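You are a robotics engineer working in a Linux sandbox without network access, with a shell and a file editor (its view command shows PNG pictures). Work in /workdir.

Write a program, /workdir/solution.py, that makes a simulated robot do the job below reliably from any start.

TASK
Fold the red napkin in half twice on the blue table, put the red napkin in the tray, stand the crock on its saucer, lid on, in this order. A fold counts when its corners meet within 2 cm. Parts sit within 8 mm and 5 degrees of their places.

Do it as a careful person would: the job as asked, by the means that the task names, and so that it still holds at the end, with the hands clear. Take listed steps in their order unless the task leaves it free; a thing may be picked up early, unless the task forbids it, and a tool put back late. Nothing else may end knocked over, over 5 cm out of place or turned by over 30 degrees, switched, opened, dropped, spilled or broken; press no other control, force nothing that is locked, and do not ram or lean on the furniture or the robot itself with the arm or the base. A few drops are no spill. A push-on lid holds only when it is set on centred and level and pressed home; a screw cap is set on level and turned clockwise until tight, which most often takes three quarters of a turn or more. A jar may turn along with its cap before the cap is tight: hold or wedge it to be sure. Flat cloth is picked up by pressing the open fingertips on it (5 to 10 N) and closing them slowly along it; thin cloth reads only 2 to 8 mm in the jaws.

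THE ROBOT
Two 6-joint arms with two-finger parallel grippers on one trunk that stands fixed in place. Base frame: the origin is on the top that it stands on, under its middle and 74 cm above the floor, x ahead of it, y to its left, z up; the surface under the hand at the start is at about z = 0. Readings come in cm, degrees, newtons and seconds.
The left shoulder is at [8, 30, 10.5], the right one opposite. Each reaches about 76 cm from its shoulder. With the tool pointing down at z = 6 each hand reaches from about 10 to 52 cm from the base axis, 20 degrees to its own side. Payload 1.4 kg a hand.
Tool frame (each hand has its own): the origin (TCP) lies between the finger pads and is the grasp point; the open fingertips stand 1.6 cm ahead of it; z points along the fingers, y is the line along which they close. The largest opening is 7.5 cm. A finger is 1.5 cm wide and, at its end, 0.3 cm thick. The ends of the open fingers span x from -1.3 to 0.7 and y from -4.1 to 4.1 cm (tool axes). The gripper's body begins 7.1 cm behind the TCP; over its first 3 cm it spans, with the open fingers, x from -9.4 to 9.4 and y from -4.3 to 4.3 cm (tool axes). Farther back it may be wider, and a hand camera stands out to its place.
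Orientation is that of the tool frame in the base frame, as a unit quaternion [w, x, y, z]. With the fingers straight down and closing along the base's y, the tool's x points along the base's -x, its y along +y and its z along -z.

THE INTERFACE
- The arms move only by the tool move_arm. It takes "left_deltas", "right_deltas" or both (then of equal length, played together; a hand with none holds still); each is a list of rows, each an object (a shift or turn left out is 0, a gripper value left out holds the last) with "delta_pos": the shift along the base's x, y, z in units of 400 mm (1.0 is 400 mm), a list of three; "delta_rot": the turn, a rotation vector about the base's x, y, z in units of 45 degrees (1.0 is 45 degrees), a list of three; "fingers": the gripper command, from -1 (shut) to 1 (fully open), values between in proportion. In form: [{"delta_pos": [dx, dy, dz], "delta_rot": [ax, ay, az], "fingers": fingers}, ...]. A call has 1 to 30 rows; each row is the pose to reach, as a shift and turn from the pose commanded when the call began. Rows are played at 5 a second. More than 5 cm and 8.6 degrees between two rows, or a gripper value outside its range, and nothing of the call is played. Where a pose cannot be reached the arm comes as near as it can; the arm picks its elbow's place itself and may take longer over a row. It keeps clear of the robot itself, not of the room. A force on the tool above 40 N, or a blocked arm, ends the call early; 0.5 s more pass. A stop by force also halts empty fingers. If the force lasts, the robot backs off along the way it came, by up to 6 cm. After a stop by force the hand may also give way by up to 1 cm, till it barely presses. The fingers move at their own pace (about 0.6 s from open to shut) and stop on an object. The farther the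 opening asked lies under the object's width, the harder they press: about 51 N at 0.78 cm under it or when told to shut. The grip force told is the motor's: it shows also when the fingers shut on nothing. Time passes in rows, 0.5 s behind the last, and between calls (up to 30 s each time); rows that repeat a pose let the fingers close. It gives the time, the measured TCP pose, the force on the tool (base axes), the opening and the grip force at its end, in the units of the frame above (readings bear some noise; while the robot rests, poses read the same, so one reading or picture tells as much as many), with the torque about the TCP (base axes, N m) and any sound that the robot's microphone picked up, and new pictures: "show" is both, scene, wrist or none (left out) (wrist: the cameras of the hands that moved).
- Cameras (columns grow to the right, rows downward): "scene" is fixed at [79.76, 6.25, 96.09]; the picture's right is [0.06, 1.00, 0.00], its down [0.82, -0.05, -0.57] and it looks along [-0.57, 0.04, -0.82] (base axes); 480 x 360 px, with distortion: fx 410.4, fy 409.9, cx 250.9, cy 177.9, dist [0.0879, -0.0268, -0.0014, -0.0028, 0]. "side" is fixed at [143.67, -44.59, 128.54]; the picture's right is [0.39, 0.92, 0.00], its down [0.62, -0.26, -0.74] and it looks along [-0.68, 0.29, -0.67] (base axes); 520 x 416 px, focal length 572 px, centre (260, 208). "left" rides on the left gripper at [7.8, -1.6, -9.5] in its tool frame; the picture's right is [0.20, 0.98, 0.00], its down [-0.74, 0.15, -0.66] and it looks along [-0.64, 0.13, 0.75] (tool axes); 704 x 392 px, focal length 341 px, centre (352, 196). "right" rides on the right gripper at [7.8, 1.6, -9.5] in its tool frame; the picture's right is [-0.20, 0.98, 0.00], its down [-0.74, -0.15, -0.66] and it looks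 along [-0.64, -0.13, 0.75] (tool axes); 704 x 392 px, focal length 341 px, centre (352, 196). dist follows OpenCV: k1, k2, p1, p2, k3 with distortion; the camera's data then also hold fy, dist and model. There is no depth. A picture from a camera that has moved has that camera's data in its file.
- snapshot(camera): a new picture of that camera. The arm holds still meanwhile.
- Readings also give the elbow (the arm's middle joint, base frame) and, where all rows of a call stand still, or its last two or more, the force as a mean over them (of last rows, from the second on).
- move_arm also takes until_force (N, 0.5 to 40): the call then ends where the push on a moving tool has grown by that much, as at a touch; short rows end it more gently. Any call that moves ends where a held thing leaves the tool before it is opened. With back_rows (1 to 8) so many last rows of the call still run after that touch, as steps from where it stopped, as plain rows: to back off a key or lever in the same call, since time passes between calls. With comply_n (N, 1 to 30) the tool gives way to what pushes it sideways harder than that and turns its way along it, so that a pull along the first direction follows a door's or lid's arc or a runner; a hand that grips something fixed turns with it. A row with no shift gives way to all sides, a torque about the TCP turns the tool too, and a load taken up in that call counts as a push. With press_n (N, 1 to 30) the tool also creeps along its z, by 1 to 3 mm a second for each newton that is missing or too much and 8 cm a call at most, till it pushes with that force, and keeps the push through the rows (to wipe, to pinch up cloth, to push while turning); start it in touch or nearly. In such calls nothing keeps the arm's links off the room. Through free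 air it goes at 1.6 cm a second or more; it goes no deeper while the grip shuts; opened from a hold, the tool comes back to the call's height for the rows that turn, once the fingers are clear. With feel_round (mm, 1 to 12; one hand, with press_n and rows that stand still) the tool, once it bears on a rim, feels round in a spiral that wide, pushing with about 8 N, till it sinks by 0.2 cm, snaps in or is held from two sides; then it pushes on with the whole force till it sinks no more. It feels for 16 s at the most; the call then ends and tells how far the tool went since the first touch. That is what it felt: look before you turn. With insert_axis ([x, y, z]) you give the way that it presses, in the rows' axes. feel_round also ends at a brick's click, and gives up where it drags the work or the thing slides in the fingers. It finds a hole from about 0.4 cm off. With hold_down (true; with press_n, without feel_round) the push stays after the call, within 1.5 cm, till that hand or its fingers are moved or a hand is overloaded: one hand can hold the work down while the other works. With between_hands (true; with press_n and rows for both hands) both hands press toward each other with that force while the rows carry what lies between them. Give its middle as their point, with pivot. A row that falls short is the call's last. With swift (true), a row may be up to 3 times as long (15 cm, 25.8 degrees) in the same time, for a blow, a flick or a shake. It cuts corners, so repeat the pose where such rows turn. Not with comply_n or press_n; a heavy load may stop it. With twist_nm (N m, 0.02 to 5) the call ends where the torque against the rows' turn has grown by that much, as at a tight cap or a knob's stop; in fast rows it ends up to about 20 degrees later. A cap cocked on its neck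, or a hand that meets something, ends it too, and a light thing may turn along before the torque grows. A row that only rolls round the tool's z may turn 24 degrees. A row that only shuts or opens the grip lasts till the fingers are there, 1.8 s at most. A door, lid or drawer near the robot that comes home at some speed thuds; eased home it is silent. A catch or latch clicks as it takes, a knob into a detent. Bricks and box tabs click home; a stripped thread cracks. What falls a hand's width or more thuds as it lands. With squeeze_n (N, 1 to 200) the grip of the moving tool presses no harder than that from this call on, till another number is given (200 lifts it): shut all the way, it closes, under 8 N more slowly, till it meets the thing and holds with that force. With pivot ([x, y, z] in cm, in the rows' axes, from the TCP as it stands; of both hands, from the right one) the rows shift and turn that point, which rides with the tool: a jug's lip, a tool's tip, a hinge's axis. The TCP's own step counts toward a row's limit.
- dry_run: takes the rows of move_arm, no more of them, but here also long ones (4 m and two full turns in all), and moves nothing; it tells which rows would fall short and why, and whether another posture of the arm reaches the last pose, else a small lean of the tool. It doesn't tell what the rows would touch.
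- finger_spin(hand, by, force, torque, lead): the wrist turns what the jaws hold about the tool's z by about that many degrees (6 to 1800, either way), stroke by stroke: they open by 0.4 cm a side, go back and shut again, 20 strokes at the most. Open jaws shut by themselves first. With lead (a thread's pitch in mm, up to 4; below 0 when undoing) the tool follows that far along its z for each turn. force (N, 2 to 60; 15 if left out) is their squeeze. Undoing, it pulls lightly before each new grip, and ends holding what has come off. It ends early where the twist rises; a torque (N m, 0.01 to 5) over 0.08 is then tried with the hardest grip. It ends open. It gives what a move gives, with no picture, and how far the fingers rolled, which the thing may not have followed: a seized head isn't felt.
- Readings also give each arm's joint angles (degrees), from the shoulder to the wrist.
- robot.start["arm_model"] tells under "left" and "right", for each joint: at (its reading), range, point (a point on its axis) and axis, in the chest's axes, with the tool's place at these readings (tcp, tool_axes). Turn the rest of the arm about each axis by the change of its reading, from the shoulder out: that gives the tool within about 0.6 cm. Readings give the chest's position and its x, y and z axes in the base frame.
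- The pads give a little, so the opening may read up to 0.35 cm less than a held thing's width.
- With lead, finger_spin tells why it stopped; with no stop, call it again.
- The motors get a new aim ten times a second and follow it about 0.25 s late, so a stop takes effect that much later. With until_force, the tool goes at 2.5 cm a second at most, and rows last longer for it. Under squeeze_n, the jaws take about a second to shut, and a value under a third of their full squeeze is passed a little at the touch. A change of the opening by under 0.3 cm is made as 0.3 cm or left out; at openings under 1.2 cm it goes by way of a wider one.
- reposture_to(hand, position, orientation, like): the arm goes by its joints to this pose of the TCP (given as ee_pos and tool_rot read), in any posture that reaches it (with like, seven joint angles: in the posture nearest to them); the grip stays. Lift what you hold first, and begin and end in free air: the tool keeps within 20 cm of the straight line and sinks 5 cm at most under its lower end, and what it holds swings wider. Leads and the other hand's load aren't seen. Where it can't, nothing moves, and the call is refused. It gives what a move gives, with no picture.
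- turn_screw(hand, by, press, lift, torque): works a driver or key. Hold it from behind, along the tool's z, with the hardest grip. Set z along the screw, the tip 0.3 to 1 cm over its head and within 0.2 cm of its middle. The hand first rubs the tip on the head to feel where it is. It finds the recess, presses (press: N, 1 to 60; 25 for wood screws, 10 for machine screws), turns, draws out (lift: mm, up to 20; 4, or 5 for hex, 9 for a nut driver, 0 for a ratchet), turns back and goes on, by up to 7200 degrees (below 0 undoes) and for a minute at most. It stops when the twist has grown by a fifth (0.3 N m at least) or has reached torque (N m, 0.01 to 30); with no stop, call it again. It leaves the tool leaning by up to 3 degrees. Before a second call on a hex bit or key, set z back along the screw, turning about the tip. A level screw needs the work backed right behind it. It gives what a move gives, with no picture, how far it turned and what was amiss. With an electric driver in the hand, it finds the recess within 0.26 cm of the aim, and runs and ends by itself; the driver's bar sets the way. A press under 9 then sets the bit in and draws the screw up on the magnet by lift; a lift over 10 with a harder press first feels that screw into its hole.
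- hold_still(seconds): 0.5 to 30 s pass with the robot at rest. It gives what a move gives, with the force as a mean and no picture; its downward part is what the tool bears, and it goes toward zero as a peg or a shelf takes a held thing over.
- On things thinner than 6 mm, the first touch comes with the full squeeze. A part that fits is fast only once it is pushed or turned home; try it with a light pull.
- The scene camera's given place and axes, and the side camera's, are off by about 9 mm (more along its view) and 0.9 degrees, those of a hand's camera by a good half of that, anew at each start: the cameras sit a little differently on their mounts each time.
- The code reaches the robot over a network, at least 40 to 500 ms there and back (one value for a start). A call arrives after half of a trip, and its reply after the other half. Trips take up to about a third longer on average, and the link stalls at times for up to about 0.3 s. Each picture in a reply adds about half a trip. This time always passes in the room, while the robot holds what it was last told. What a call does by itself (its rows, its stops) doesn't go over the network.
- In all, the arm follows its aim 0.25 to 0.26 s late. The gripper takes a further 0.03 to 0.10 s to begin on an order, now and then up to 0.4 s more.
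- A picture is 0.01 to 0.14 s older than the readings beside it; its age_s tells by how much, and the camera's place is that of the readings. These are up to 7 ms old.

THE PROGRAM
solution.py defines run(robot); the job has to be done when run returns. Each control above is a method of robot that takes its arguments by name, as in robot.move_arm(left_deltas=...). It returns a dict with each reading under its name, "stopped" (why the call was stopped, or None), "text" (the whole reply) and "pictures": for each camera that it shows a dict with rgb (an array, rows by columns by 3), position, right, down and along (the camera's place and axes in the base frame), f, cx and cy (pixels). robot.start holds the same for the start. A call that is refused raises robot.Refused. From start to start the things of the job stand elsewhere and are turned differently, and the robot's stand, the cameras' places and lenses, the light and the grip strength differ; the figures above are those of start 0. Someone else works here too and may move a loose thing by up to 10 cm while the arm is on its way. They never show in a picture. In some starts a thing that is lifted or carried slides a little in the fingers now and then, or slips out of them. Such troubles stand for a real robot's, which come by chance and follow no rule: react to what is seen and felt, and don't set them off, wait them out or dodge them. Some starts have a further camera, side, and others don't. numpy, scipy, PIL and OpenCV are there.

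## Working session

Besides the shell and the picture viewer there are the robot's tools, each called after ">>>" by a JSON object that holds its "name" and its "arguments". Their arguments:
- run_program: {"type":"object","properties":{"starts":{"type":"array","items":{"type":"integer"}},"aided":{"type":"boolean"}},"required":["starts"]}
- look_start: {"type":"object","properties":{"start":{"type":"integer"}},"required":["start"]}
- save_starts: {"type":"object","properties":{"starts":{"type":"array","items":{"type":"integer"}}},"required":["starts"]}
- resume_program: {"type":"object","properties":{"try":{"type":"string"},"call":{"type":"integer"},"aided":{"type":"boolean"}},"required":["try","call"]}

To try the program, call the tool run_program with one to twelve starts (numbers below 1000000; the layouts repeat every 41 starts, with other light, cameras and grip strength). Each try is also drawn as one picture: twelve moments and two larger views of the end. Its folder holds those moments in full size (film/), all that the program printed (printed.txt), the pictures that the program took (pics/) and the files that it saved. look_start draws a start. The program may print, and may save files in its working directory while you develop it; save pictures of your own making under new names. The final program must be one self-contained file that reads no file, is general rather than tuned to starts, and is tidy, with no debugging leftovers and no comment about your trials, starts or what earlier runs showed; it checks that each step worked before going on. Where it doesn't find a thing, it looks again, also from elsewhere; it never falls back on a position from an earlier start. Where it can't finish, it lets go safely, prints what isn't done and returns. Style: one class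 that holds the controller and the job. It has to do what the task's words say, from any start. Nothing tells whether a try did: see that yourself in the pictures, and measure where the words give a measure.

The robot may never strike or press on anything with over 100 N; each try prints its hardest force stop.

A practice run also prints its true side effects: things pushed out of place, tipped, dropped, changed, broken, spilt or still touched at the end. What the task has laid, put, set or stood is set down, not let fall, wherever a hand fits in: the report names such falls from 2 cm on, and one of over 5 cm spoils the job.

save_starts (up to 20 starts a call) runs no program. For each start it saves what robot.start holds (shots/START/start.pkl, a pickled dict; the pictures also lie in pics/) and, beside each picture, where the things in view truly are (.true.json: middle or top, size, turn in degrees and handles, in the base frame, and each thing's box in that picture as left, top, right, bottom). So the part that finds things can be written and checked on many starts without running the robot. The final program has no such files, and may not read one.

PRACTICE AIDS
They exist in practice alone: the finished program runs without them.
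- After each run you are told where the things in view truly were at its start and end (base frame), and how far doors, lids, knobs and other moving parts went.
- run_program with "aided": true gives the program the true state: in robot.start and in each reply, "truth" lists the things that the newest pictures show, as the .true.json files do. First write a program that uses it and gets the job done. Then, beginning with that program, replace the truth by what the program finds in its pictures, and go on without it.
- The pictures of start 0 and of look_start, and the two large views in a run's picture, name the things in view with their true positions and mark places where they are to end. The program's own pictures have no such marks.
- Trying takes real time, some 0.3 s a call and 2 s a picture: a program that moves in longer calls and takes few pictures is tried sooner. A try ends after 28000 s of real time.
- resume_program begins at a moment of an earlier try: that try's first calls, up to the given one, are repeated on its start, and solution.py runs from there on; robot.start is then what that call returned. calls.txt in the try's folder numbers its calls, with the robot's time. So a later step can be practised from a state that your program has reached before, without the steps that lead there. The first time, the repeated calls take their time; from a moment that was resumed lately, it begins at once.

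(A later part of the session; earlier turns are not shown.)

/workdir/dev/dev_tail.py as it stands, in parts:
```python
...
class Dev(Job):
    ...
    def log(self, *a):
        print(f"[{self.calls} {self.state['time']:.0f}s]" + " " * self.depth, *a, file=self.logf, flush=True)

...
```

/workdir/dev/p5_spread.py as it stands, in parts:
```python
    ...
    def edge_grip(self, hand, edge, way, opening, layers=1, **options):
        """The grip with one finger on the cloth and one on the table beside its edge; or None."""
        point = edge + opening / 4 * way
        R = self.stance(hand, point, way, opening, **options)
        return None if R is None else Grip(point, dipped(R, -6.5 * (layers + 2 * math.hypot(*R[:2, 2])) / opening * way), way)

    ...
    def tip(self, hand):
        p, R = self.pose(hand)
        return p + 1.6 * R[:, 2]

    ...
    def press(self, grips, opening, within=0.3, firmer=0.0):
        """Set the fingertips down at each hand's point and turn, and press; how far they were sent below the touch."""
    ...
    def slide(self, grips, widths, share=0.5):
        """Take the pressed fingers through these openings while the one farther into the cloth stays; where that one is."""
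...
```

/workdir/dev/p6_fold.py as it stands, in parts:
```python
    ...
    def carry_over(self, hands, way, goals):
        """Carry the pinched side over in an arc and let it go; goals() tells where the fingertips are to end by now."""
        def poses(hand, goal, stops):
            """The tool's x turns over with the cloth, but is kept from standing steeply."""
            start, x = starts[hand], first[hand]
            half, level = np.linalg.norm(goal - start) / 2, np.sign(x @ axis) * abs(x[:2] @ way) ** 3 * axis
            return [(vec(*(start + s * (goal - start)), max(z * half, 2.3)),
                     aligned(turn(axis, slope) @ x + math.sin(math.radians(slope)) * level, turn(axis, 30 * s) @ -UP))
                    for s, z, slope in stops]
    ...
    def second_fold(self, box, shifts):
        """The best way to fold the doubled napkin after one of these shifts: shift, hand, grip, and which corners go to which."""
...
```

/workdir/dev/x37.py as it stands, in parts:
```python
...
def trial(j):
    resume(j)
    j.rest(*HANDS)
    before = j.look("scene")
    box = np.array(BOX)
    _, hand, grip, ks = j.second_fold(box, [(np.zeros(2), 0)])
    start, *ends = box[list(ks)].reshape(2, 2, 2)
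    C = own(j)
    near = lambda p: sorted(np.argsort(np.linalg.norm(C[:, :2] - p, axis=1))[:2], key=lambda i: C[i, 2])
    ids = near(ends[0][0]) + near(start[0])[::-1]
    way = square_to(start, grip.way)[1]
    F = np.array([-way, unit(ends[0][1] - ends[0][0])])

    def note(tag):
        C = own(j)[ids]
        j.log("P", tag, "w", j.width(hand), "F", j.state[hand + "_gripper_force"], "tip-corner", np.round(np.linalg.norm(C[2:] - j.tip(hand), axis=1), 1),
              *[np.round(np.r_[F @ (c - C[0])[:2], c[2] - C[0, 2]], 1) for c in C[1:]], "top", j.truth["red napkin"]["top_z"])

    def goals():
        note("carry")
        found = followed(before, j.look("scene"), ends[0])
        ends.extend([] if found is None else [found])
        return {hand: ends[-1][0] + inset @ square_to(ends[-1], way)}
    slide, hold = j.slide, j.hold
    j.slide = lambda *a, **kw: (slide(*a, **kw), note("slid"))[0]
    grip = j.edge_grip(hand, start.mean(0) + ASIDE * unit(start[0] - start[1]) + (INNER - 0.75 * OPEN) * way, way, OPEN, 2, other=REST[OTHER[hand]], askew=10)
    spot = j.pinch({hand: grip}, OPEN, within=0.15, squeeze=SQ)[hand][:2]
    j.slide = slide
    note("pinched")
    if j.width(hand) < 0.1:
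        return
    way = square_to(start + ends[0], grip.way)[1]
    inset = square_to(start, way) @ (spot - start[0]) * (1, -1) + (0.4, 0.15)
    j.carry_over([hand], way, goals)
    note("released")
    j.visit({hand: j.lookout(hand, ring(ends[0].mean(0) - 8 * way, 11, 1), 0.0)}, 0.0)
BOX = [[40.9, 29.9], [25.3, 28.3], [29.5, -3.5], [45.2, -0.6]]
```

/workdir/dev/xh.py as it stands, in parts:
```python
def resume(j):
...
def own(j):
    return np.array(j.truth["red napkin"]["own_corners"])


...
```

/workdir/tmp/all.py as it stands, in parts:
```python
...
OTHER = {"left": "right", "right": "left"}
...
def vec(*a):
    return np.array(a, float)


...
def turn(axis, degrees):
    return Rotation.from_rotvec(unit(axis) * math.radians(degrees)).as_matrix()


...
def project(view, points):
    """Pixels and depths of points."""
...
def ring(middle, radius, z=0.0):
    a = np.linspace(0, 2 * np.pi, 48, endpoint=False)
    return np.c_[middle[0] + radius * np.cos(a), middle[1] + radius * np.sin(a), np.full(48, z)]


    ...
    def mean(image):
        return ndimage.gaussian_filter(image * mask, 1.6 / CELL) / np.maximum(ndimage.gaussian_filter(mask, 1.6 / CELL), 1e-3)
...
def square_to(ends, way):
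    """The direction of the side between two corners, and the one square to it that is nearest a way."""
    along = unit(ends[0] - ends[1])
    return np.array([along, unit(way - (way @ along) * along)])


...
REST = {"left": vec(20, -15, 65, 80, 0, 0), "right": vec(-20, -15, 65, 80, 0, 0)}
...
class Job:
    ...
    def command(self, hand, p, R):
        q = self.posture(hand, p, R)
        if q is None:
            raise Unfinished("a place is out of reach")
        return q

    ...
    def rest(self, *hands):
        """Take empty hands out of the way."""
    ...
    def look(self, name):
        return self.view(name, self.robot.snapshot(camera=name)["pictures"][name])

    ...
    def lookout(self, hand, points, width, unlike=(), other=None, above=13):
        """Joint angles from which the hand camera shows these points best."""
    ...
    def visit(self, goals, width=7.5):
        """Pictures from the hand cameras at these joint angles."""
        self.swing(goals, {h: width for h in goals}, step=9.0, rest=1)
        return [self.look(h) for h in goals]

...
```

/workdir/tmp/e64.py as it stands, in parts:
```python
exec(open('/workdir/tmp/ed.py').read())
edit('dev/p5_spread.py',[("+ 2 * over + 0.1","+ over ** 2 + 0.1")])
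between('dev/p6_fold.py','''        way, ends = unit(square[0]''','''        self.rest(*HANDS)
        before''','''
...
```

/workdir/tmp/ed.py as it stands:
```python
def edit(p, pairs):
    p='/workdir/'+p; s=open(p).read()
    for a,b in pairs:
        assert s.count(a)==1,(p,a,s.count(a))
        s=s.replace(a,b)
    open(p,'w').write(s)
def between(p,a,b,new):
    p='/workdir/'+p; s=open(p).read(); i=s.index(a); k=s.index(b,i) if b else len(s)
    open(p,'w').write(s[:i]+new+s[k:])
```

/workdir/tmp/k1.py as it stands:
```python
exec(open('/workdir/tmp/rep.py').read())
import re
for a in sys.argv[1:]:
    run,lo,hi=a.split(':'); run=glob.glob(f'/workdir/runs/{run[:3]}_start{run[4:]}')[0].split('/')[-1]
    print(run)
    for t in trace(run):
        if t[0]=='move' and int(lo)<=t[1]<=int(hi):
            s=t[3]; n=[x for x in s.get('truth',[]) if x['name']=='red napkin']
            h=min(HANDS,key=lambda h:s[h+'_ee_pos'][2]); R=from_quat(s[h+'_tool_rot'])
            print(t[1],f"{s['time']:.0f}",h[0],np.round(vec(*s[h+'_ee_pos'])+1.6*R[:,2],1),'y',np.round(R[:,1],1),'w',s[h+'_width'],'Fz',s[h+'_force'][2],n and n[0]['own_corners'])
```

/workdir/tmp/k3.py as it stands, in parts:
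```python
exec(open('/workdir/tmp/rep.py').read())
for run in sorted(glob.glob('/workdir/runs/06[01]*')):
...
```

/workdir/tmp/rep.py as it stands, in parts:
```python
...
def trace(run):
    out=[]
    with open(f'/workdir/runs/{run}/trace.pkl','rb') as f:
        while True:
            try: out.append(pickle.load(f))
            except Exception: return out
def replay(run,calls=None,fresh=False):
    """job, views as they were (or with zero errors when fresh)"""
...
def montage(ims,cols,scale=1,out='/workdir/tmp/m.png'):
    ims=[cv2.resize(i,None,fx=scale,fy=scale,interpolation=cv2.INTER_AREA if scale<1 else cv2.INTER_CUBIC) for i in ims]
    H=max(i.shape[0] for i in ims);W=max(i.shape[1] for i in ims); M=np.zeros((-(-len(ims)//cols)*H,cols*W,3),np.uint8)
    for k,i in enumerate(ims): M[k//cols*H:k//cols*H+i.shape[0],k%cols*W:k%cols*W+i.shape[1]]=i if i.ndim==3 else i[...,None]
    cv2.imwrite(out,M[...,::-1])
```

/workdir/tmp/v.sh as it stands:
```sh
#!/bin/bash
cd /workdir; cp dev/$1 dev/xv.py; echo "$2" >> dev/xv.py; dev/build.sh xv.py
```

>>> {"name": "resume_program", "arguments": {"try": "054_start1804", "call": 175, "aided": true}}

```text
start 1804: the program ran to its end; ended at 270 s after 20 calls; force stops 0; side effects: tray napkin is still touched; picture: runs/065_start1804/film.png
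truly, at the start (base frame, cm): red napkin middle [37.9, 9.1, 2.0], its own corners [[44.2, 6.7, 0.1], [40.2, 15.4, 0.1], [29.0, 13.9, 0.2], [40.5, 4.3, 2.8]], 18% lying open; blue table top [19.5, 10.0, 0.0], turned 90.0 degrees; tray tray top [38.0, 45.0, 0.6], turned 90.0 degrees; saucer middle [38.6, -16.1, 0.8], turned 8.0 degrees; soup crock middle [27.6, -35.5, 3.3], turned 54.0 degrees; crock lid middle [14.9, -9.9, 2.0], turned -35.0 degrees; tray middle [38.0, 45.0, 1.1], turned 90.0 degrees
truly, at the end (base frame, cm): red napkin middle [35.2, 12.2, 0.8], its own corners [[42.8, -1.0, 1.6], [44.2, -1.7, 0.1], [40.6, 24.5, 4.7], [40.4, 23.6, 3.9]], 43% lying open; blue table top [19.5, 10.0, 0.0], turned 90.0 degrees; tray tray top [38.0, 45.0, 0.6], turned 90.0 degrees; saucer middle [38.6, -16.1, 0.8], turned 8.0 degrees; soup crock middle [27.6, -35.5, 3.3], turned 54.0 degrees; crock lid middle [14.9, -9.9, 2.0], turned -35.0 degrees; tray middle [38.0, 45.0, 1.1], turned 90.0 degrees
[1 244s] P test left 1 10 6.0 4.5 0 0.5 0.0
[7 254s] P slid w 1.12 F 1.3 tip-corner [6.6 5.4] [-1.6  2.9  0.1] [0.7 2.2 2. ] top 2.5
[9 256s] P pinched w 0.23 F 19.8 tip-corner [6.5 5.3] [-0.2  4.4  0.1] [3.  2.7 2.6] top 3.2
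[10 257s] P raised w 0.23 F 19.5 tip-corner [6.1 5.2] [2.1 6.5 1.5] [5.8 2.5 6.4] top 7.0
[13 261s] P released w 3.04 F 0.0 tip-corner [8.3 7.2] [-1.4  2.7  0.1] [-0.9  1.6  1.4] top 2.6
[13 261s] P test left 0 10 5.2 3.6 0 0.5 0.0
[17 267s] P slid w 1.35 F 5.3 tip-corner [7.5 7. ] [-0.7  0.1  0.1] [-0.7  0.1  1.1] top 1.9
[19 269s] P pinched w 0.21 F 11.4 tip-corner [7.4 6.9] [-0.3  1.   0.9] [0.2 0.6 1.9] top 2.2
[20 270s] P raised w 0.21 F 12.6 tip-corner [7.5 7. ] [4.2 0.4 4.6] [4.3 0.3 3.8] top 5.1
```

```bash
cd /workdir; python3 tmp/k1.py 065_1804:3:20; ls runs/065_start1804 runs/065_start1804/film
```

```text
065_start1804
3 248 l [37.4  0.3  2.8] y [-0.2  1.   0.1] w 5.95 Fz -1.1 [[44.2, -0.3, 1.0], [45.5, -0.3, 0.1], [40.8, 29.4, 0.1], [40.5, 28.6, 1.1]]
4 249 l [37.1  0.3  2.3] y [-0.2  1.   0.1] w 5.95 Fz 0.2 [[44.2, -0.3, 1.0], [45.5, -0.3, 0.1], [40.8, 29.4, 0.1], [40.5, 28.6, 1.1]]
5 250 l [37.3  0.1  2.6] y [-0.2  1.   0.1] w 5.95 Fz 1.1 [[44.2, -0.3, 1.0], [45.5, -0.3, 0.1], [40.8, 29.4, 0.1], [40.5, 28.6, 1.1]]
6 251 l [37.4  0.   0.3] y [-0.2  1.   0.1] w 5.93 Fz 9.4 [[44.2, -0.3, 1.1], [45.5, -0.3, 0.1], [40.8, 29.4, 0.1], [40.5, 28.6, 1.1]]
7 254 l [37.1  1.   0.3] y [-0.2  1.   0. ] w 1.12 Fz 8.3 [[41.9, 0.0, 2.0], [42.9, -2.4, 0.1], [40.7, 28.6, 0.2], [40.3, 27.8, 1.1]]
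8 255 l [37.2  1.   0.2] y [-0.2  1.   0. ] w 0.26 Fz 8.0 [[41.8, 0.3, 2.1], [42.9, -2.3, 0.1], [40.7, 28.6, 0.2], [40.3, 27.8, 1.1]]
9 256 l [36.3  3.2  1. ] y [-0.2  1.   0.1] w 0.23 Fz -2.5 [[41.0, 2.2, 2.6], [41.2, -1.3, 0.1], [40.7, 28.6, 0.2], [40.3, 27.8, 1.1]]
10 257 l [36.1  5.7  4.7] y [-0.2  1.   0.1] w 0.23 Fz 1.8 [[40.7, 5.0, 6.4], [38.7, 0.6, 1.5], [40.7, 28.6, 0.2], [40.3, 27.8, 1.1]]
11 258 l [36.9  0.5  1.5] y [-0.2  1.   0.1] w 0.23 Fz -2.3 [[41.8, 0.4, 3.0], [42.6, -2.3, 0.1], [40.7, 28.6, 0.2], [40.3, 27.8, 1.1]]
12 260 l [37.1  0.4  1.6] y [-0.2  1.   0.1] w 3.04 Fz -1.0 [[42.5, -0.8, 2.8], [43.1, -2.2, 0.1], [40.7, 28.6, 0.2], [40.3, 27.8, 1.1]]
13 261 l [37.6 -1.4  6.1] y [-0.2  1.   0. ] w 3.04 Fz -4.2 [[42.8, -1.5, 1.4], [43.1, -2.2, 0.1], [40.7, 28.6, 0.2], [40.3, 27.8, 1.1]]
14 262 l [33.2 28.5  8.6] y [-0.1  1.  -0. ] w 5.25 Fz 2.7 [[42.8, -1.5, 1.4], [43.1, -2.2, 0.1], [40.7, 28.6, 0.2], [40.3, 27.8, 1.1]]
15 264 l [33.3 28.5  2.5] y [-0.1  1.  -0. ] w 5.25 Fz 3.8 [[42.8, -1.5, 1.4], [43.1, -2.2, 0.1], [40.7, 28.6, 0.2], [40.3, 27.8, 1.1]]
16 265 l [33.3 28.4  0.1] y [-0.1  1.  -0. ] w 5.25 Fz 9.8 [[42.8, -1.5, 1.4], [43.1, -2.2, 0.1], [40.7, 28.6, 0.2], [40.3, 27.8, 1.1]]
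17 267 l [33.4 27.   0.1] y [-0.1  1.  -0. ] w 1.35 Fz 9.2 [[42.8, -1.0, 1.6], [44.2, -1.6, 0.1], [40.5, 29.3, 0.1], [40.1, 28.5, 1.1]]
18 268 l [33.4 27.   0.1] y [-0.1  1.  -0. ] w 1.17 Fz 9.3 [[42.8, -1.0, 1.6], [44.2, -1.6, 0.1], [40.5, 29.3, 0.1], [40.1, 28.5, 1.1]]
19 269 l [33.1 25.8  1.7] y [-0.1  1.  -0. ] w 0.21 Fz -2.7 [[42.8, -1.0, 1.6], [44.2, -1.7, 0.1], [39.7, 28.8, 0.9], [39.7, 27.5, 1.9]]
20 270 l [33.5 22.8  4.5] y [-0.1  1.  -0. ] w 0.21 Fz -4.4 [[42.8, -1.0, 1.6], [44.2, -1.7, 0.1], [40.7, 24.4, 4.6], [40.4, 23.5, 3.8]]
runs/065_start1804:
calls.txt
film
film.png
log.txt
pics
printed.txt
solution.py
trace.pkl

runs/065_start1804/film:
00_241s.png
01_241s.png
02_242s.png
03_242s.png
04_242s.png
05_255s.png
06_255s.png
07_269s.png
08_269s.png
09_269s.png
10_270s.png
11_270s.png
```

```bash
cd /workdir; cat > dev/x39.py <<'E'


def experiment(j):
    resume(j)
    hand, OPEN = "left", 6.0
    box = np.array(BOX)
    start, other = box[[3, 2, 0, 1]].reshape(2, 2, 2)
    way = square_to(start, other[0] - start[0])[1]
    grip = j.edge_grip(hand, start.mean(0), way, OPEN, 2, other=REST[OTHER[hand]], askew=10)
    j.rest("right")
    q = j.lookout("right", ring(start.mean(0) + 2 * way, 9, 1), 0.0, other=j.command(hand, vec(*grip.point, 1.5), grip.turn))
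    j.press({hand: grip}, OPEN, within=0.15)
    j.visit({"right": q}, 0.0)
    j.look(hand)
    for w in (4.6, 3.0, 1.3):
        j.slide({hand: grip}, [(j.jaws[hand] + w) / 2, w], 0.5)
        j.look("right"); j.look(hand)
        print(w, j.tip(hand), own(j)[:2].tolist())
BOX = [[40.9, 29.9], [25.3, 28.3], [29.5, -3.5], [45.2, -0.6]]
E
tmp/v.sh x39.py ''
```

```text
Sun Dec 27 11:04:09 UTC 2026
import ok
```

>>> {"name": "resume_program", "arguments": {"try": "054_start1804", "call": 175, "aided": true}}

```text
start 1804: the program ran to its end; ended at 258 s after 18 calls; force stops 0; side effects: tray napkin is still touched; picture: runs/066_start1804/film.png
truly, at the start (base frame, cm): red napkin middle [37.9, 9.1, 2.0], its own corners [[44.2, 6.7, 0.1], [40.2, 15.4, 0.1], [29.0, 13.9, 0.2], [40.5, 4.3, 2.8]], 18% lying open; blue table top [19.5, 10.0, 0.0], turned 90.0 degrees; tray tray top [38.0, 45.0, 0.6], turned 90.0 degrees; saucer middle [38.6, -16.1, 0.8], turned 8.0 degrees; soup crock middle [27.6, -35.5, 3.3], turned 54.0 degrees; crock lid middle [14.9, -9.9, 2.0], turned -35.0 degrees; tray middle [38.0, 45.0, 1.1], turned 90.0 degrees
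truly, at the end (base frame, cm): red napkin middle [35.3, 12.2, 0.4], its own corners [[42.2, 0.2, 1.5], [42.6, -2.2, 0.1], [40.6, 28.5, 0.2], [40.2, 27.7, 1.1]], 47% lying open; blue table top [19.5, 10.0, 0.0], turned 90.0 degrees; tray tray top [38.0, 45.0, 0.6], turned 90.0 degrees; saucer middle [38.6, -16.1, 0.8], turned 8.0 degrees; soup crock middle [27.6, -35.5, 3.3], turned 54.0 degrees; crock lid middle [14.9, -9.9, 2.0], turned -35.0 degrees; tray middle [38.0, 45.0, 1.1], turned 90.0 degrees
4.6 [37.17 -0.56  0.22] [[44.3, -1.0, 1.0], [45.6, -0.8, 0.1]]
3.0 [37.01 -0.14  0.21] [[42.7, -1.9, 1.1], [44.2, -1.9, 0.1]]
1.3 [36.95  0.24  0.2 ] [[42.2, 0.0, 1.5], [42.8, -2.2, 0.1]]
```

```bash
cd /workdir; rm -f tmp/m.png; python3 - <<'E'
exec(open('/workdir/tmp/rep.py').read())
j,V=replay('066_start1804'); R=[v for v in V if v['name']=='right']; L=[v for v in V if v['name']=='left']
def crop(v):
    uv,_=project(v,ring((37,0),12,1)); m=(uv.min(0)+uv.max(0))/2; s=max(np.ptp(uv,axis=0))/2; px=380
    M=np.array([[px/(2*s),0,px/2-m[0]*px/(2*s)],[0,px/(2*s),px/2-m[1]*px/(2*s)]]); return cv2.warpAffine(v['rgb'],M,(px,px),flags=cv2.INTER_CUBIC)
montage([crop(v) for v in R[-4:]]+[v['rgb'][:380,150:530] for v in L[-4:]],4)
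E
```

```text
(no output)
```

View /workdir/tmp/m.png

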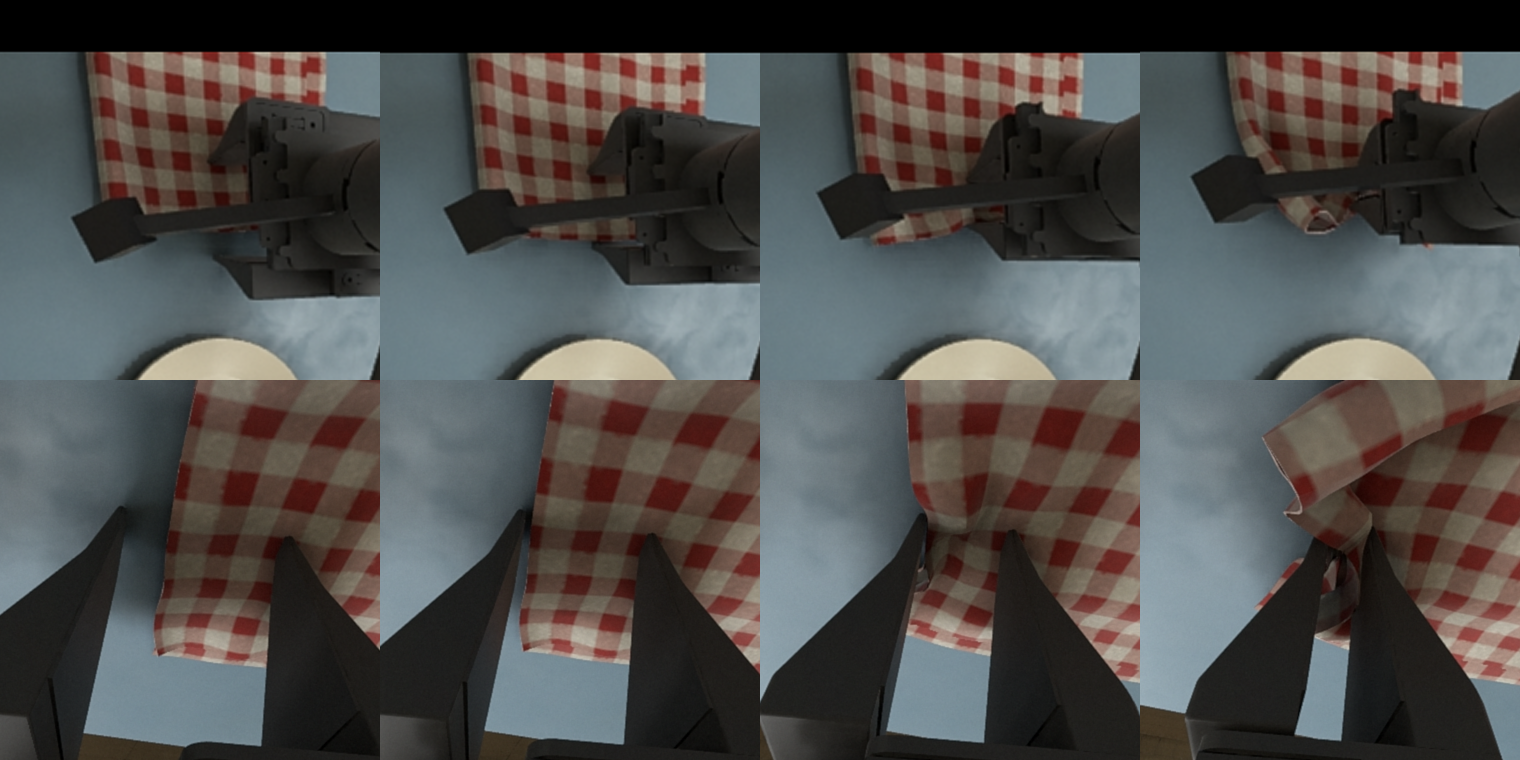

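```bash
cd /workdir; for f in $(grep -l "variant corner" runs/*/log.txt); do echo $f; sed -n '/variant corner/,$p' $f | grep " P \|pinch \|X \|variant" | cut -c1-175 | sed 's/  */ /g' | grep -A7 -m1 "op 4.5" ; done; grep -n -B2 -A22 "KIND" dev_bak022/p6_fold.py | cut -c1-170 | head -50
```

```text
runs/031_start1804/log.txt
```

```bash
cd /workdir; grep -H "variant" runs/0{18,19,20,21,22,23,24,25,26}*/log.txt | cut -c1-100 | sed 's/runs\///; s/\/log.txt//' | tr '\n' ';' | cut -c1-2500; echo; grep -l KIND runs/*/solution.py | sed 's/_start.*//' | sort -u
```

```text
018_start206:[156 230s] variant 5.2 2.3 None;018_start345:[167 232s] variant 4.0 2.3 None;018_start372:[143 229s] variant 5.2 2.3 hang;018_start372:[246 364s] variant 4.0 2.3 None;018_start372:[368 542s] variant 5.2 3.2 None;018_start439:[152 212s] variant 4.0 3.2 None;018_start439:[385 539s] variant 5.2 2.3 None;018_start494:[338 481s] variant 4.0 2.3 hang;018_start540:[192 267s] variant 5.2 2.3 None;018_start660:[146 204s] variant 4.0 2.3 None;023_start1038:[119 187s] variant 6.0 6.0;023_start1129:[127 199s] variant 6.0 3.6;023_start1174:[145 206s] variant 4.5 6.0;023_start1218:[161 232s] variant 6.0 4.6;023_start1263:[170 258s] variant 4.5 3.6;023_start1272:[136 221s] variant 6.0 6.0;023_start864:[134 225s] variant 6.0 3.6;023_start952:[153 231s] variant 6.0 4.6;026_start1804:[114 164s] variant edge 5.0 55;026_start1806:[139 204s] variant edge 5.0 55;026_start1807:[118 165s] variant edge 5.0 55;026_start1809:[203 308s] variant edge 5.0 55;026_start1813:[110 167s] variant edge 5.0 55;026_start1815:[120 177s] variant edge 5.0 55;026_start1817:[127 183s] variant edge 5.0 55;026_start1819:[118 217s] variant edge 5.0 55;026_start1825:[167 256s] variant edge 5.0 55;026_start1826:[125 210s] variant edge 5.0 55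;026_start1831:[141 210s] variant edge 5.0 55;026_start1834:[160 240s] variant edge 5.0 55;

runs/026
runs/027
runs/028
runs/029
runs/030
runs/031
runs/032
runs/033
runs/034
runs/035
runs/036
runs/037
runs/042
runs/043
runs/045
runs/046
runs/047
runs/052
runs/053
runs/056grep: runs/020*/log.txt: No such file or directory
```

```bash
cd /workdir; for f in runs/026_*/log.txt runs/05[234]_*/log.txt; do grep -A9 "op [56]\.[05] " $f | awk '/pinch .* op [56]/{p=$0} /P held/{h=$0} /P released/{ if (h ~ /\[0\. +0\./) {print p; print h; print $0}}' | sed 's/  */ /g; s/ y \[.*\] w / w /' | cut -c1-130; done | head -60; grep -n "TILT" dev_bak0*/p6_fold.py | cut -c1-220
```

```text
[174 244s] pinch left [30.4, 26.4] at [30.76 23.44 0.13] op 6.0 w 0.31 corner 2 at 6.4
[181 250s] P held (2.1, 9.7) [0. 0. 1.2] [1.6 0.7 0.1] [-2.9 7.7 5.1] [-2.3 6.4 6.2] top 6.2
[185 254s] P released (1.7, 2.2) [0. 0. 0.8] [1.5 0.9 0.1] [1.4 1.7 0.4] [1.3 1. 0.2] top 2.3
[215 293s] pinch left [33.3, 9.4] at [33.86 7.12 0.23] op 5.0 w 0.18 corner 2 at 14.0
[219 299s] P held (4.0, 5.3) [0. 0. 1.6] [2. 0.3 0.7] [3.3 4.1 0.7] [1.1 0.7 0.8] top 4.7
[223 303s] P released (4.0, 5.4) [0. 0. 1.6] [2. 0.3 0.7] [3.4 4.1 0.7] [1.1 0.6 0.8] top 3.4
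[198 289s] pinch left [35.5, 26.3] at [35.35 23.36 -0.07] op 6.0 w 0.21 corner 3 at 5.9
[205 294s] P held (3.6, 10.7) [0. 0. 5.1] [ 3.8 -8.7 0.1] [ 3.6 -7.4 1.4] [-0.1 -3.4 6.2] top 6.2
[209 298s] P released (1.7, 1.8) [0. 0. 0.9] [ 0. -1.1 0.1] [ 0. -0.1 0.8] [-0.4 -1.6 0.1] top 2.4
[252 356s] pinch left [35.0, 9.0] at [35.21 6.64 0.15] op 5.0 w 0.18 corner 2 at 13.6
[256 362s] P held (3.6, 3.7) [0. 0. 0.7] [-1.6 -3.2 0.7] [-1.6 -1.7 1.1] [-2.4 -2.8 0.8] top 4.6
[260 365s] P released (3.6, 3.6) [0. 0. 0.7] [-1.6 -3.2 0.7] [-1.6 -1.7 1.1] [-2.4 -2.7 0.8] top 2.8
[174 237s] pinch left [33.1, 23.0] at [33.62 20.08 0.01] op 6.0 w 0.22 corner 0 at 5.4
[181 243s] P held (0.9, 6.6) [0. 0. 4.9] [0.8 0.5 5. ] [ 3.8 -3.2 1. ] [ 3.5 -3.7 0.7] top 6.0
[185 246s] P released (2.3, 2.4) [0. 0. 1.9] [ 1.8 -1.5 1.7] [1.5 0.4 0.5] [ 1.4 -0.1 0.6] top 2.4
[218 290s] pinch left [35.7, 7.1] at [36.33 4.76 0.08] op 5.0 w 0.28 corner 2 at 13.3
[222 295s] P held (1.1, 1.4) [0. 0. 1.8] [ 0.1 -1. 2.2] [ 0.4 -0.8 1. ] [ 0.3 -1.2 1.1] top 5.3
[226 298s] P released (1.0, 1.4) [0. 0. 1.8] [ 0.1 -0.9 2.2] [ 0.4 -0.7 1. ] [ 0.3 -1.2 1.1] top 2.8
[262 393s] pinch left [39.4, 31.1] at [39.48 28.16 -0.08] op 6.0 w 0.36 corner 3 at 6.1
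[268 398s] P held (2.1, 8.6) [0. 0. 1.3] [0. 0.6 1.2] [-2. 6.9 4.7] [-3.6 6.3 5.9] top 5.9
[272 402s] P released (1.4, 1.6) [0. 0. 1.] [0.2 0.4 0.9] [0.6 1.1 2. ] [-0.1 0.1 1.4] top 2.1
[300 434s] pinch left [40.5, 16.5] at [40.88 13.94 0.02] op 5.0 w 0.17 corner 2 at 13.5
[304 440s] P held (3.7, 4.5) [0. 0. 2.5] [0.6 0.5 2.2] [2.5 3.5 1.1] [-0.2 0.2 2.6] top 5.4
[308 444s] P released (3.7, 4.5) [0. 0. 2.5] [0.6 0.5 2.2] [2.5 3.4 1. ] [-0.2 0.2 2.6] top 3.7
[193 285s] pinch right [32.9, 6.7] at [32.5 3.94 0.37] op 6.0 w 0.28 corner 1 at 4.3
[198 290s] P held (3.9, 5.7) [0. 0. 0.1] [-2.9 2.8 4.2] [0.8 2.3 3.1] [0.3 1. 0.1] top 7.0
[202 293s] P released (2.5, 2.7) [0. 0. 0.1] [-1.5 0.2 0.9] [ 0.3 -1.6 0.8] [0.4 1. 0.2] top 3.0
[230 331s] pinch left [30.9, -6.7] at [30.77 -9.29 0.34] op 5.0 w 0.24 corner 3 at 13.0
[234 338s] P held (1.9, 3.2) [0. 0. 0.7] [1.3 2.9 1. ] [1.3 1.1 1.2] [0. 1.9 0.7] top 6.6
[238 341s] P released (1.9, 3.1) [0. 0. 0.7] [1.2 2.8 1. ] [1.3 1.2 1.3] [0. 1.9 0.7] top 3.0
[207 294s] pinch left [35.3, 15.2] at [34.55 12.42 0.07] op 6.0 w 0.32 corner 1 at 4.9
[213 299s] P held (2.0, 10.3) [0. 0. 0.1] [-3.1 9. 4.1] [-1.9 8.1 5.4] [-0.1 0.8 0.5] top 6.3
[217 303s] P released (0.9, 2.4) [0. 0. 0.1] [1.2 0.8 1.5] [1.4 0.3 2. ] [-0.1 0.8 0.5] top 2.4
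[246 343s] pinch left [31.3, -3.1] at [30.77 -5.44 0.34] op 5.0 w 0.94 corner 3 at 13.3
[250 349s] P held (2.1, 3.5) [0. 0. 0.7] [2.4 2.5 0.7] [1.5 1. 1.9] [-0.4 0.8 1.1] top 4.7
[254 352s] P released (2.1, 3.4) [0. 0. 0.7] [2.4 2.4 0.7] [1.5 0.9 1.9] [-0.5 0.8 1.1] top 3.3
[205 287s] pinch left [33.8, 31.6] at [34.51 28.81 0.12] op 6.0 w 0.4 corner 1 at 5.7
[211 292s] P held (2.5, 8.9) [0. 0. 0.1] [-4.4 6.5 4.4] [-3.4 5.3 6.4] [-1.6 0.1 1.2] top 6.4
[215 295s] P released (2.4, 2.8) [0. 0. 0.1] [-1. 1.6 2.2] [-0.1 -0.2 0.9] [-1.3 -0.1 1. ] top 2.8
[242 331s] pinch left [38.5, 18.1] at [39.28 15.77 0.19] op 5.0 w 0.24 corner 1 at 13.4
[246 336s] P held (2.1, 3.4) [0. 0. 0.7] [0.3 3.3 1.3] [-0.1 1.2 1.1] [-1.1 0.9 1.3] top 5.0
[250 340s] P released (2.1, 3.3) [0. 0. 0.7] [0.4 3.2 1.3] [-0.1 1.2 1.1] [-1.1 0.9 1.3] top 3.2
[175 314s] pinch left [31.2, 21.3] at [31.23 18.35 -0.01] op 6.0 w 0.37 corner 1 at 6.9
[181 320s] P held (2.5, 10.6) [0. 0. 0.1] [-3.8 8.6 5.1] [-2.2 6.8 5.8] [-1.7 0.9 1.1] top 6.1
[185 325s] P released (8.3, 9.4) [0. 0. 0.1] [-3.4 8.7 1. ] [0.9 1.7 2.1] [-1.6 0.8 1. ] top 3.0
[198 319s] pinch left [30.6, 22.1] at [30.82 19.26 -0.12] op 6.0 w 0.3 corner 3 at 6.7
[205 326s] P held (2.0, 8.3) [0. 0. 1.3] [1.8 0.7 0.8] [-0.3 7.2 5.5] [-0.9 7. 5.4] top 6.1
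[209 330s] P released (1.6, 2.1) [0. 0. 0.8] [1.7 0.8 0.9] [2. 0.7 1. ] [1.4 0.3 1.4] top 2.9
[255 400s] pinch left [29.0, 6.4] at [29.1 3.94 0.09] op 5.0 w 0.15 corner 2 at 14.2
[259 406s] P held (6.8, 8.3) [0. 0. 1.6] [1.5 0.9 1.5] [4. 7.2 0.7] [1.1 0.6 2.3] top 4.9
[263 410s] P released (6.7, 8.2) [0. 0. 1.6] [1.5 0.9 1.5] [4. 7.1 0.7] [1.1 0.6 2.3] top 4.1
[218 325s] pinch right [31.0, 4.9] at [31.12 2.15 0.38] op 6.0 w 0.63 corner 0 at 6.4
[224 331s] P held (0.7, 5.1) [0. 0. 2.8] [0.5 0.4 2.6] [ 1.3 -4.3 0.8] [ 1.1 -3.7 0.5] top 6.3
[228 335s] P released (1.0, 1.4) [0. 0. 1.] [ 0.4 -0.6 1.8] [ 0.9 -0.5 0.9] [0.8 0. 0.6] top 3.5
[263 381s] pinch left [28.7, -5.9] at [28.48 -8.27 0.31] op 5.0 w 0.17 corner 0 at 14.0
[267 387s] P held (3.7, 4.0) [0. 0. 1.] [-0.9 -3.5 2.7] [-0.5 -3.8 1.9] [-0.6 -3.7 1.1] top 4.2
[271 391s] P released (3.2, 3.5) [0. 0. 1.] [-1.1 -2.9 2.7] [-0.7 -3.2 1.9] [-0.8 -3.1 1.2] top 3.8
dev_bak024/p6_fold.py:4:    OPENING, WIDE, LEAN, LOW, EDGE, TILT, CORNER = 4.0, 6.0, 55, 2.0, 4.0, 50, 2
dev_bak024/p6_fold.py:99:        stops = [(vec(*(spot + s * (goal - spot)), max(z * half, 2.3)), aligned(x, turn(axis, self.TILT * s) @ -UP))
dev_bak025/p6_fold.py:4:    WIDE, LEAN, LOW, EDGE, TILT, CORNER, FIRMER = 6.5, 55, 2.0, 6.5, 50, 2, 0.55
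dev_bak025/p6_fold.py:108:        stops = [(vec(*(spot + s * (goal - spot)), max(z * half, 2.3)), aligned(x, turn(axis, self.TILT * s) @ -UP))
dev_bak037/p6_fold.py:4:    TILT, EDGE, KIND, GRIP = 30, 6.0, "edge", 5.0
dev_bak037/p6_fold.py:20:        tilt = 30 if len(hands) == 2 else self.TILT
```

```bash
cd /workdir; sed -n '/def carry_over/,/def folded/p' runs/026_start1804/solution.py | cut -c1-190; sed -n '/def let_go/,/def carry(/p' runs/026_start1804/solution.py | head -22 | cut -c1-170; sed -n '/def release/,/def carry(/p' runs/026_start1804/solution.py | head -22| cut -c1-170; grep -n "TILT" runs/05[234]*/solution.py | cut -c1-160; grep -h " P " runs/05[34]*/log.txt | cut -c1-140 | grep -i "quarter\|releas"
```

```text
    def carry_over(self, hands, way, goals):
        """Carry the pinched side over in an arc and let it go; goals() tells where the fingertips are to end by now."""
        def poses(hand, goal, stops):
            """The tool's x turns over with the cloth, but is kept from standing steeply."""
            start, x = starts[hand], first[hand]
            half, level = np.linalg.norm(goal - start) / 2, np.sign(x @ axis) * abs(x[:2] @ way) ** 3 * axis
            return [(vec(*(start + s * (goal - start)), max(z * half, 2.3)),
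                     aligned(turn(axis, slope) @ x + math.sin(math.radians(slope)) * level, turn(axis, tilt * s) @ -UP))
                    for s, z, slope in stops]
        axis, starts = np.cross(UP, vec(*way, 0)), {h: self.tip(h)[:2] for h in hands}
        first = {h: unit(self.pose(h)[1][:, 0] * (1, 1, 0)) for h in hands}
        tilt = 30 if len(hands) == 2 else self.TILT
        for stops in (((0.2, 0.45, 60), (0.5, 0.9, 90)), ((0.75, 0.52, 120), (0.9, 0.25, 155), (1, 0, 180))):
            ways = {h: poses(h, goal, stops) for h, goal in goals().items()}
            self.carry(ways, step=2.2)
        turns = {h: self.true(h, self.aimed(h))[1] for h in hands}
        self.settle({h: (ways[h][-1][0] - 1.6 * R[:, 2], R) for h, R in turns.items()}, tries=2)
        self.release(hands)

    def folded(self, guess, height):
    def let_go(self, hands, opening=4.0):
        """Open, draw the fingers back and make sure that no cloth has stayed on them."""
        low = {h: self.pose(h) for h in hands}
        ways = {h: [(p - 4 * R[:, 2] + z * UP, R) for z in (0, 5)] for h, (p, R) in low.items()}
        self.holding.difference_update(hands)
        for attempt in range(4):
            self.hold({h: opening for h in hands})
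            self.glide({h: [self.within_reach(h, *pose) for pose in ways[h]] for h in hands}, step=3.0)
            self.hold({h: 0 for h in hands})
            hands = [h for h in hands if self.holds(h)]
            if not hands:
                return
            self.glide({h: [(low[h][0] + UP, low[h][1])] for h in hands}, step=3.0)
            opening = (1.5, 7.5, 4.0, 4.0)[attempt]
        raise Unfinished("the napkin clings to a finger")

    def carry(self, ways, step=4.0, rest=0):
    def let_go(self, hands, *a):
        self.log("let_go", {h: brief(self.tip(h)) for h in hands}); self.nap("held")
        return super().let_go(hands, *a)

    def locate(self, name, hand):
    def release(self, hands):
        self.let_go(hands, 3.0)

    def carry_over(self, hands, way, goals):
        """Carry the pinched side over in an arc and let it go; goals() tells where the fingertips are to end by now."""
        def poses(hand, goal, stops):
            """The tool's x turns over with the cloth, but is kept from standing steeply."""
            start, x = starts[hand], first[hand]
            half, level = np.linalg.norm(goal - start) / 2, np.sign(x @ axis) * abs(x[:2] @ way) ** 3 * axis
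            return [(vec(*(start + s * (goal - start)), max(z * half, 2.3)),
                     aligned(turn(axis, slope) @ x + math.sin(math.radians(slope)) * level, turn(axis, tilt * s) @ -UP))
                    for s, z, slope in stops]
        axis, starts = np.cross(UP, vec(*way, 0)), {h: self.tip(h)[:2] for h in hands}
        first = {h: unit(self.pose(h)[1][:, 0] * (1, 1, 0)) for h in hands}
        tilt = 30 if len(hands) == 2 else self.TILT
        for stops in (((0.2, 0.45, 60), (0.5, 0.9, 90)), ((0.75, 0.52, 120), (0.9, 0.25, 155), (1, 0, 180))):
            ways = {h: poses(h, goal, stops) for h, goal in goals().items()}
            self.carry(ways, step=2.2)
        turns = {h: self.true(h, self.aimed(h))[1] for h in hands}
        self.settle({h: (ways[h][-1][0] - 1.6 * R[:, 2], R) for h, R in turns.items()}, tries=2)
        self.release(hands)

[95 290s] P quartered (1.0, 2.4) [43.1 -1.   0.1] BCD uv [0.1 1.  0.1] [-1.1 -1.   0.1] [-0.6 -1.2  0.4] top 1.6
[92 283s] P quartered (10.7, 10.8) [40.2 28.   0.2] BCD uv [0.3 0.4 0.9] [-1.   1.   0.2] [7.5 7.6 0.3] top 2.6
```

```bash
cd /workdir; python3 - <<'E'
exec(open('/workdir/tmp/ed.py').read())
edit('dev/p6_fold.py',[('def carry_over(self, hands, way, goals):','def carry_over(self, hands, way, goals, tilt=30):'),('turn(axis, 30 * s)','turn(axis, tilt * s)')])
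edit('dev/x37.py',[('''    _, hand, grip, ks = j.second_fold(box, [(np.zeros(2), 0)])
''','''    hand, ks = HAND, ((0, 1, 3, 2), (3, 2, 0, 1))[END]
'''),('square_to(start, grip.way)[1]\n    F','square_to(start, ends[0][0] - start[0])[1]\n    F'),('j.carry_over([hand], way, goals)','j.carry_over([hand], way, goals, TILT)'),
('''    j.visit({hand: j.lookout(hand, ring(ends[0].mean(0) - 8 * way, 11, 1), 0.0)}, 0.0)
''','''    j.look(hand)
'''),('''    note("pinched")
''','''    note("pinched")
    release = j.let_go
    j.let_go = lambda *a: (note("held"), release(*a))
''')])
E
tmp/v.sh x37.py 'HAND, END, TILT, SQ, OPEN, INNER, ASIDE = "left", 1, 58, None, 6.0, 4.5, 0'
```

```text
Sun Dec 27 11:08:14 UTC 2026
import ok
```

>>> {"name": "resume_program", "arguments": {"try": "054_start1804", "call": 175, "aided": true}}

```text
start 1804: the program ran to its end; ended at 265 s after 20 calls; force stops 0; side effects: none; picture: runs/067_start1804/film.png
truly, at the start (base frame, cm): red napkin middle [37.9, 9.1, 2.0], its own corners [[44.2, 6.7, 0.1], [40.2, 15.4, 0.1], [29.0, 13.9, 0.2], [40.5, 4.3, 2.8]], 18% lying open; blue table top [19.5, 10.0, 0.0], turned 90.0 degrees; tray tray top [38.0, 45.0, 0.6], turned 90.0 degrees; saucer middle [38.6, -16.1, 0.8], turned 8.0 degrees; soup crock middle [27.6, -35.5, 3.3], turned 54.0 degrees; crock lid middle [14.9, -9.9, 2.0], turned -35.0 degrees; tray middle [38.0, 45.0, 1.1], turned 90.0 degrees
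truly, at the end (base frame, cm): red napkin middle [35.5, 18.3, 0.5], its own corners [[39.4, 28.1, 2.1], [47.5, 11.2, 0.1], [40.6, 28.9, 0.2], [40.2, 28.2, 1.1]], 33% lying open; blue table top [19.5, 10.0, 0.0], turned 90.0 degrees; tray tray top [38.0, 45.0, 0.6], turned 90.0 degrees; saucer middle [38.6, -16.1, 0.8], turned 8.0 degrees; soup crock middle [27.6, -35.5, 3.3], turned 54.0 degrees; crock lid middle [14.9, -9.9, 2.0], turned -35.0 degrees; tray middle [38.0, 45.0, 1.1], turned 90.0 degrees
[10 255s] P slid w 0.29 F 7.4 tip-corner [5.8 6.2] [0.7 0.4 0.9] [30.2  1.3  1.4] [30.6  0.8 -0.1] top 2.0
[11 256s] pinch left [37.1, -0.6] at [36.86  1.92  0.13] op 6.0 y [-0.2, 1.0, 0.0] z [-0.0, 0.0, -1.0] w 0.18 corner 0 at 5.3
[11 256s] P pinched w 0.18 F 51.1 tip-corner [5.3 8.5] [0.7 0.4 0.9] [27.8  2.5  2.5] [30.3  0.1 -0.1] top 3.0
[11 256s] P carry w 0.18 F 51.1 tip-corner [5.3 8.5] [0.7 0.4 0.9] [27.8  2.5  2.5] [30.3  0.1 -0.1] top 3.0
[13 258s] P carry w 0.18 F 51.1 tip-corner [ 6.5 19.4] [0.7 0.4 0.9] [14.9  0.1 10.4] [30.5  0.1  0.2] top 11.3
[16 262s] P held w 0.18 F 50.7 tip-corner [ 6.9 19.3] [0.6 0.5 0.9] [3.4 0.5 3.8] [18.7 -4.9 -0.1] top 5.0
[19 265s] P released w 0.0 F 39.2 tip-corner [ 8.8 23.3] [0.6 0.5 0.9] [0.6 1.3 1.9] [18.7 -5.1 -0.1] top 2.9
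```

```bash
cd /workdir; tmp/v.sh x37.py 'HAND, END, TILT, SQ, OPEN, INNER, ASIDE = "left", 1, 58, 12, 5.4, 3.8, 1.5'
```

```text
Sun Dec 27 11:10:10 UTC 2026
import ok
```

>>> {"name": "resume_program", "arguments": {"try": "054_start1804", "call": 175, "aided": true}}

```text
start 1804: the program ran to its end; ended at 268 s after 21 calls; force stops 0; side effects: none; picture: runs/068_start1804/film.png
truly, at the start (base frame, cm): red napkin middle [37.9, 9.1, 2.0], its own corners [[44.2, 6.7, 0.1], [40.2, 15.4, 0.1], [29.0, 13.9, 0.2], [40.5, 4.3, 2.8]], 18% lying open; blue table top [19.5, 10.0, 0.0], turned 90.0 degrees; tray tray top [38.0, 45.0, 0.6], turned 90.0 degrees; saucer middle [38.6, -16.1, 0.8], turned 8.0 degrees; soup crock middle [27.6, -35.5, 3.3], turned 54.0 degrees; crock lid middle [14.9, -9.9, 2.0], turned -35.0 degrees; tray middle [38.0, 45.0, 1.1], turned 90.0 degrees
truly, at the end (base frame, cm): red napkin middle [34.7, 21.7, 0.6], its own corners [[38.6, 30.6, 0.2], [39.0, 29.4, 0.7], [40.2, 30.4, 0.1], [39.9, 29.9, 0.9]], 26% lying open; blue table top [19.5, 10.0, 0.0], turned 90.0 degrees; tray tray top [38.0, 45.0, 0.6], turned 90.0 degrees; saucer middle [38.6, -16.1, 0.8], turned 8.0 degrees; soup crock middle [27.6, -35.5, 3.3], turned 54.0 degrees; crock lid middle [14.9, -9.9, 2.0], turned -35.0 degrees; tray middle [38.0, 45.0, 1.1], turned 90.0 degrees
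[10 255s] P slid w 1.09 F 0.0 tip-corner [4.7 5.6] [0.7 0.4 0.9] [27.8  1.7  3.3] [30.6 -0.2  1.2] top 3.6
[12 258s] pinch left [38.6, -0.7] at [38.18  1.72  0.22] op 5.4 y [-0.2, 1.0, 0.0] z [0.1, 0.1, -1.0] w 0.26 corner 1 at 4.8
[12 258s] P pinched w 0.26 F 9.1 tip-corner [4.8 4.8] [0.7 0.5 0.9] [25.9  2.6  4.6] [28.5  1.4  1.3] top 4.8
[12 258s] P carry w 0.26 F 9.1 tip-corner [4.8 4.8] [0.7 0.5 0.9] [25.9  2.6  4.6] [28.5  1.4  1.3] top 4.8
[14 260s] P carry w 0.26 F 9.4 tip-corner [5.  5.3] [0.6 0.5 0.9] [12.6  2.1 13. ] [15.6  0.3 11.3] top 13.2
[17 263s] P held w 0.26 F 8.6 tip-corner [5.1 5.5] [0.5 0.5 0.9] [1.  2.  4.1] [4.3 0.3 4. ] top 4.8
[20 268s] P released w 0.0 F 39.8 tip-corner [9.9 9.4] [0.4 0.3 0.8] [-0.5  1.6  0.1] [0.8 1.3 0.6] top 2.6
```

```bash
cd /workdir; cat > tmp/k4.py <<'E'
exec(open('/workdir/tmp/rep.py').read())
import re
rows=[]
for run in sorted(glob.glob('/workdir/runs/06[01]*')):
    L=open(run+'/log.txt').read().split('\n'); run=run.split('/')[-1]; M={t[1]:t[3] for t in trace(run) if t[0]=='move'}
    for l in L:
        m=re.match(r'\[(\d+) (\d+)s\] *pinch (\w+) .* op ([\d.]+)',l)
        if not m: continue
        c,h=int(m[1]),m[3]
        if c-1 not in M: continue
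        seq=[]
        for k in range(c-1,c+60):
            if k in M:
                w,f=M[k][h+'_width'],M[k][h+'_gripper_force']
                if w>1.3: break
                seq.append((w,f))
        if not seq: continue
        w0,f0=seq[0]; w1=seq[1][0] if len(seq)>1 else w0; wl=seq[-1][0]
        rows.append((float(m[4]),w0,f0,w1,wl,len(seq)))
R=np.array(rows)
for name,m in (('empty at shut',R[:,1]<.04),('weak',(R[:,1]>=.04)&(R[:,2]<28)),('strong',(R[:,1]>=.04)&(R[:,2]>=28))):
    r=R[m]; print(name,len(r),'lost at lift',(r[:,3]<.11).sum(),'lost later',((r[:,3]>=.11)&(r[:,4]<.05)).sum())
for lo,hi in ((.04,.12),(.12,.19),(.19,.25),(.25,.35),(.35,1.3)):
    for weak in (1,0):
        r=R[(R[:,1]>=lo)&(R[:,1]<hi)&((R[:,2]<28)==weak)]; print(lo,hi,'weak' if weak else 'strong',len(r),'lift',(r[:,3]<.11).sum(),'later',((r[:,3]>=.11)&(r[:,4]<.05)).sum())
E
timeout 300 python3 tmp/k4.py
```

```text
empty at shut 39 lost at lift 39 lost later 0
weak 148 lost at lift 11 lost later 0
strong 253 lost at lift 6 lost later 4
0.04 0.12 weak 3 lift 3 later 0
0.04 0.12 strong 8 lift 5 later 0
0.12 0.19 weak 12 lift 6 later 0
0.12 0.19 strong 197 lift 1 later 4
0.19 0.25 weak 52 lift 1 later 0
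0.19 0.25 strong 42 lift 0 later 0
0.25 0.35 weak 46 lift 0 later 0
0.25 0.35 strong 2 lift 0 later 0
0.35 1.3 weak 35 lift 1 later 0
0.35 1.3 strong 4 lift 0 later 0
```

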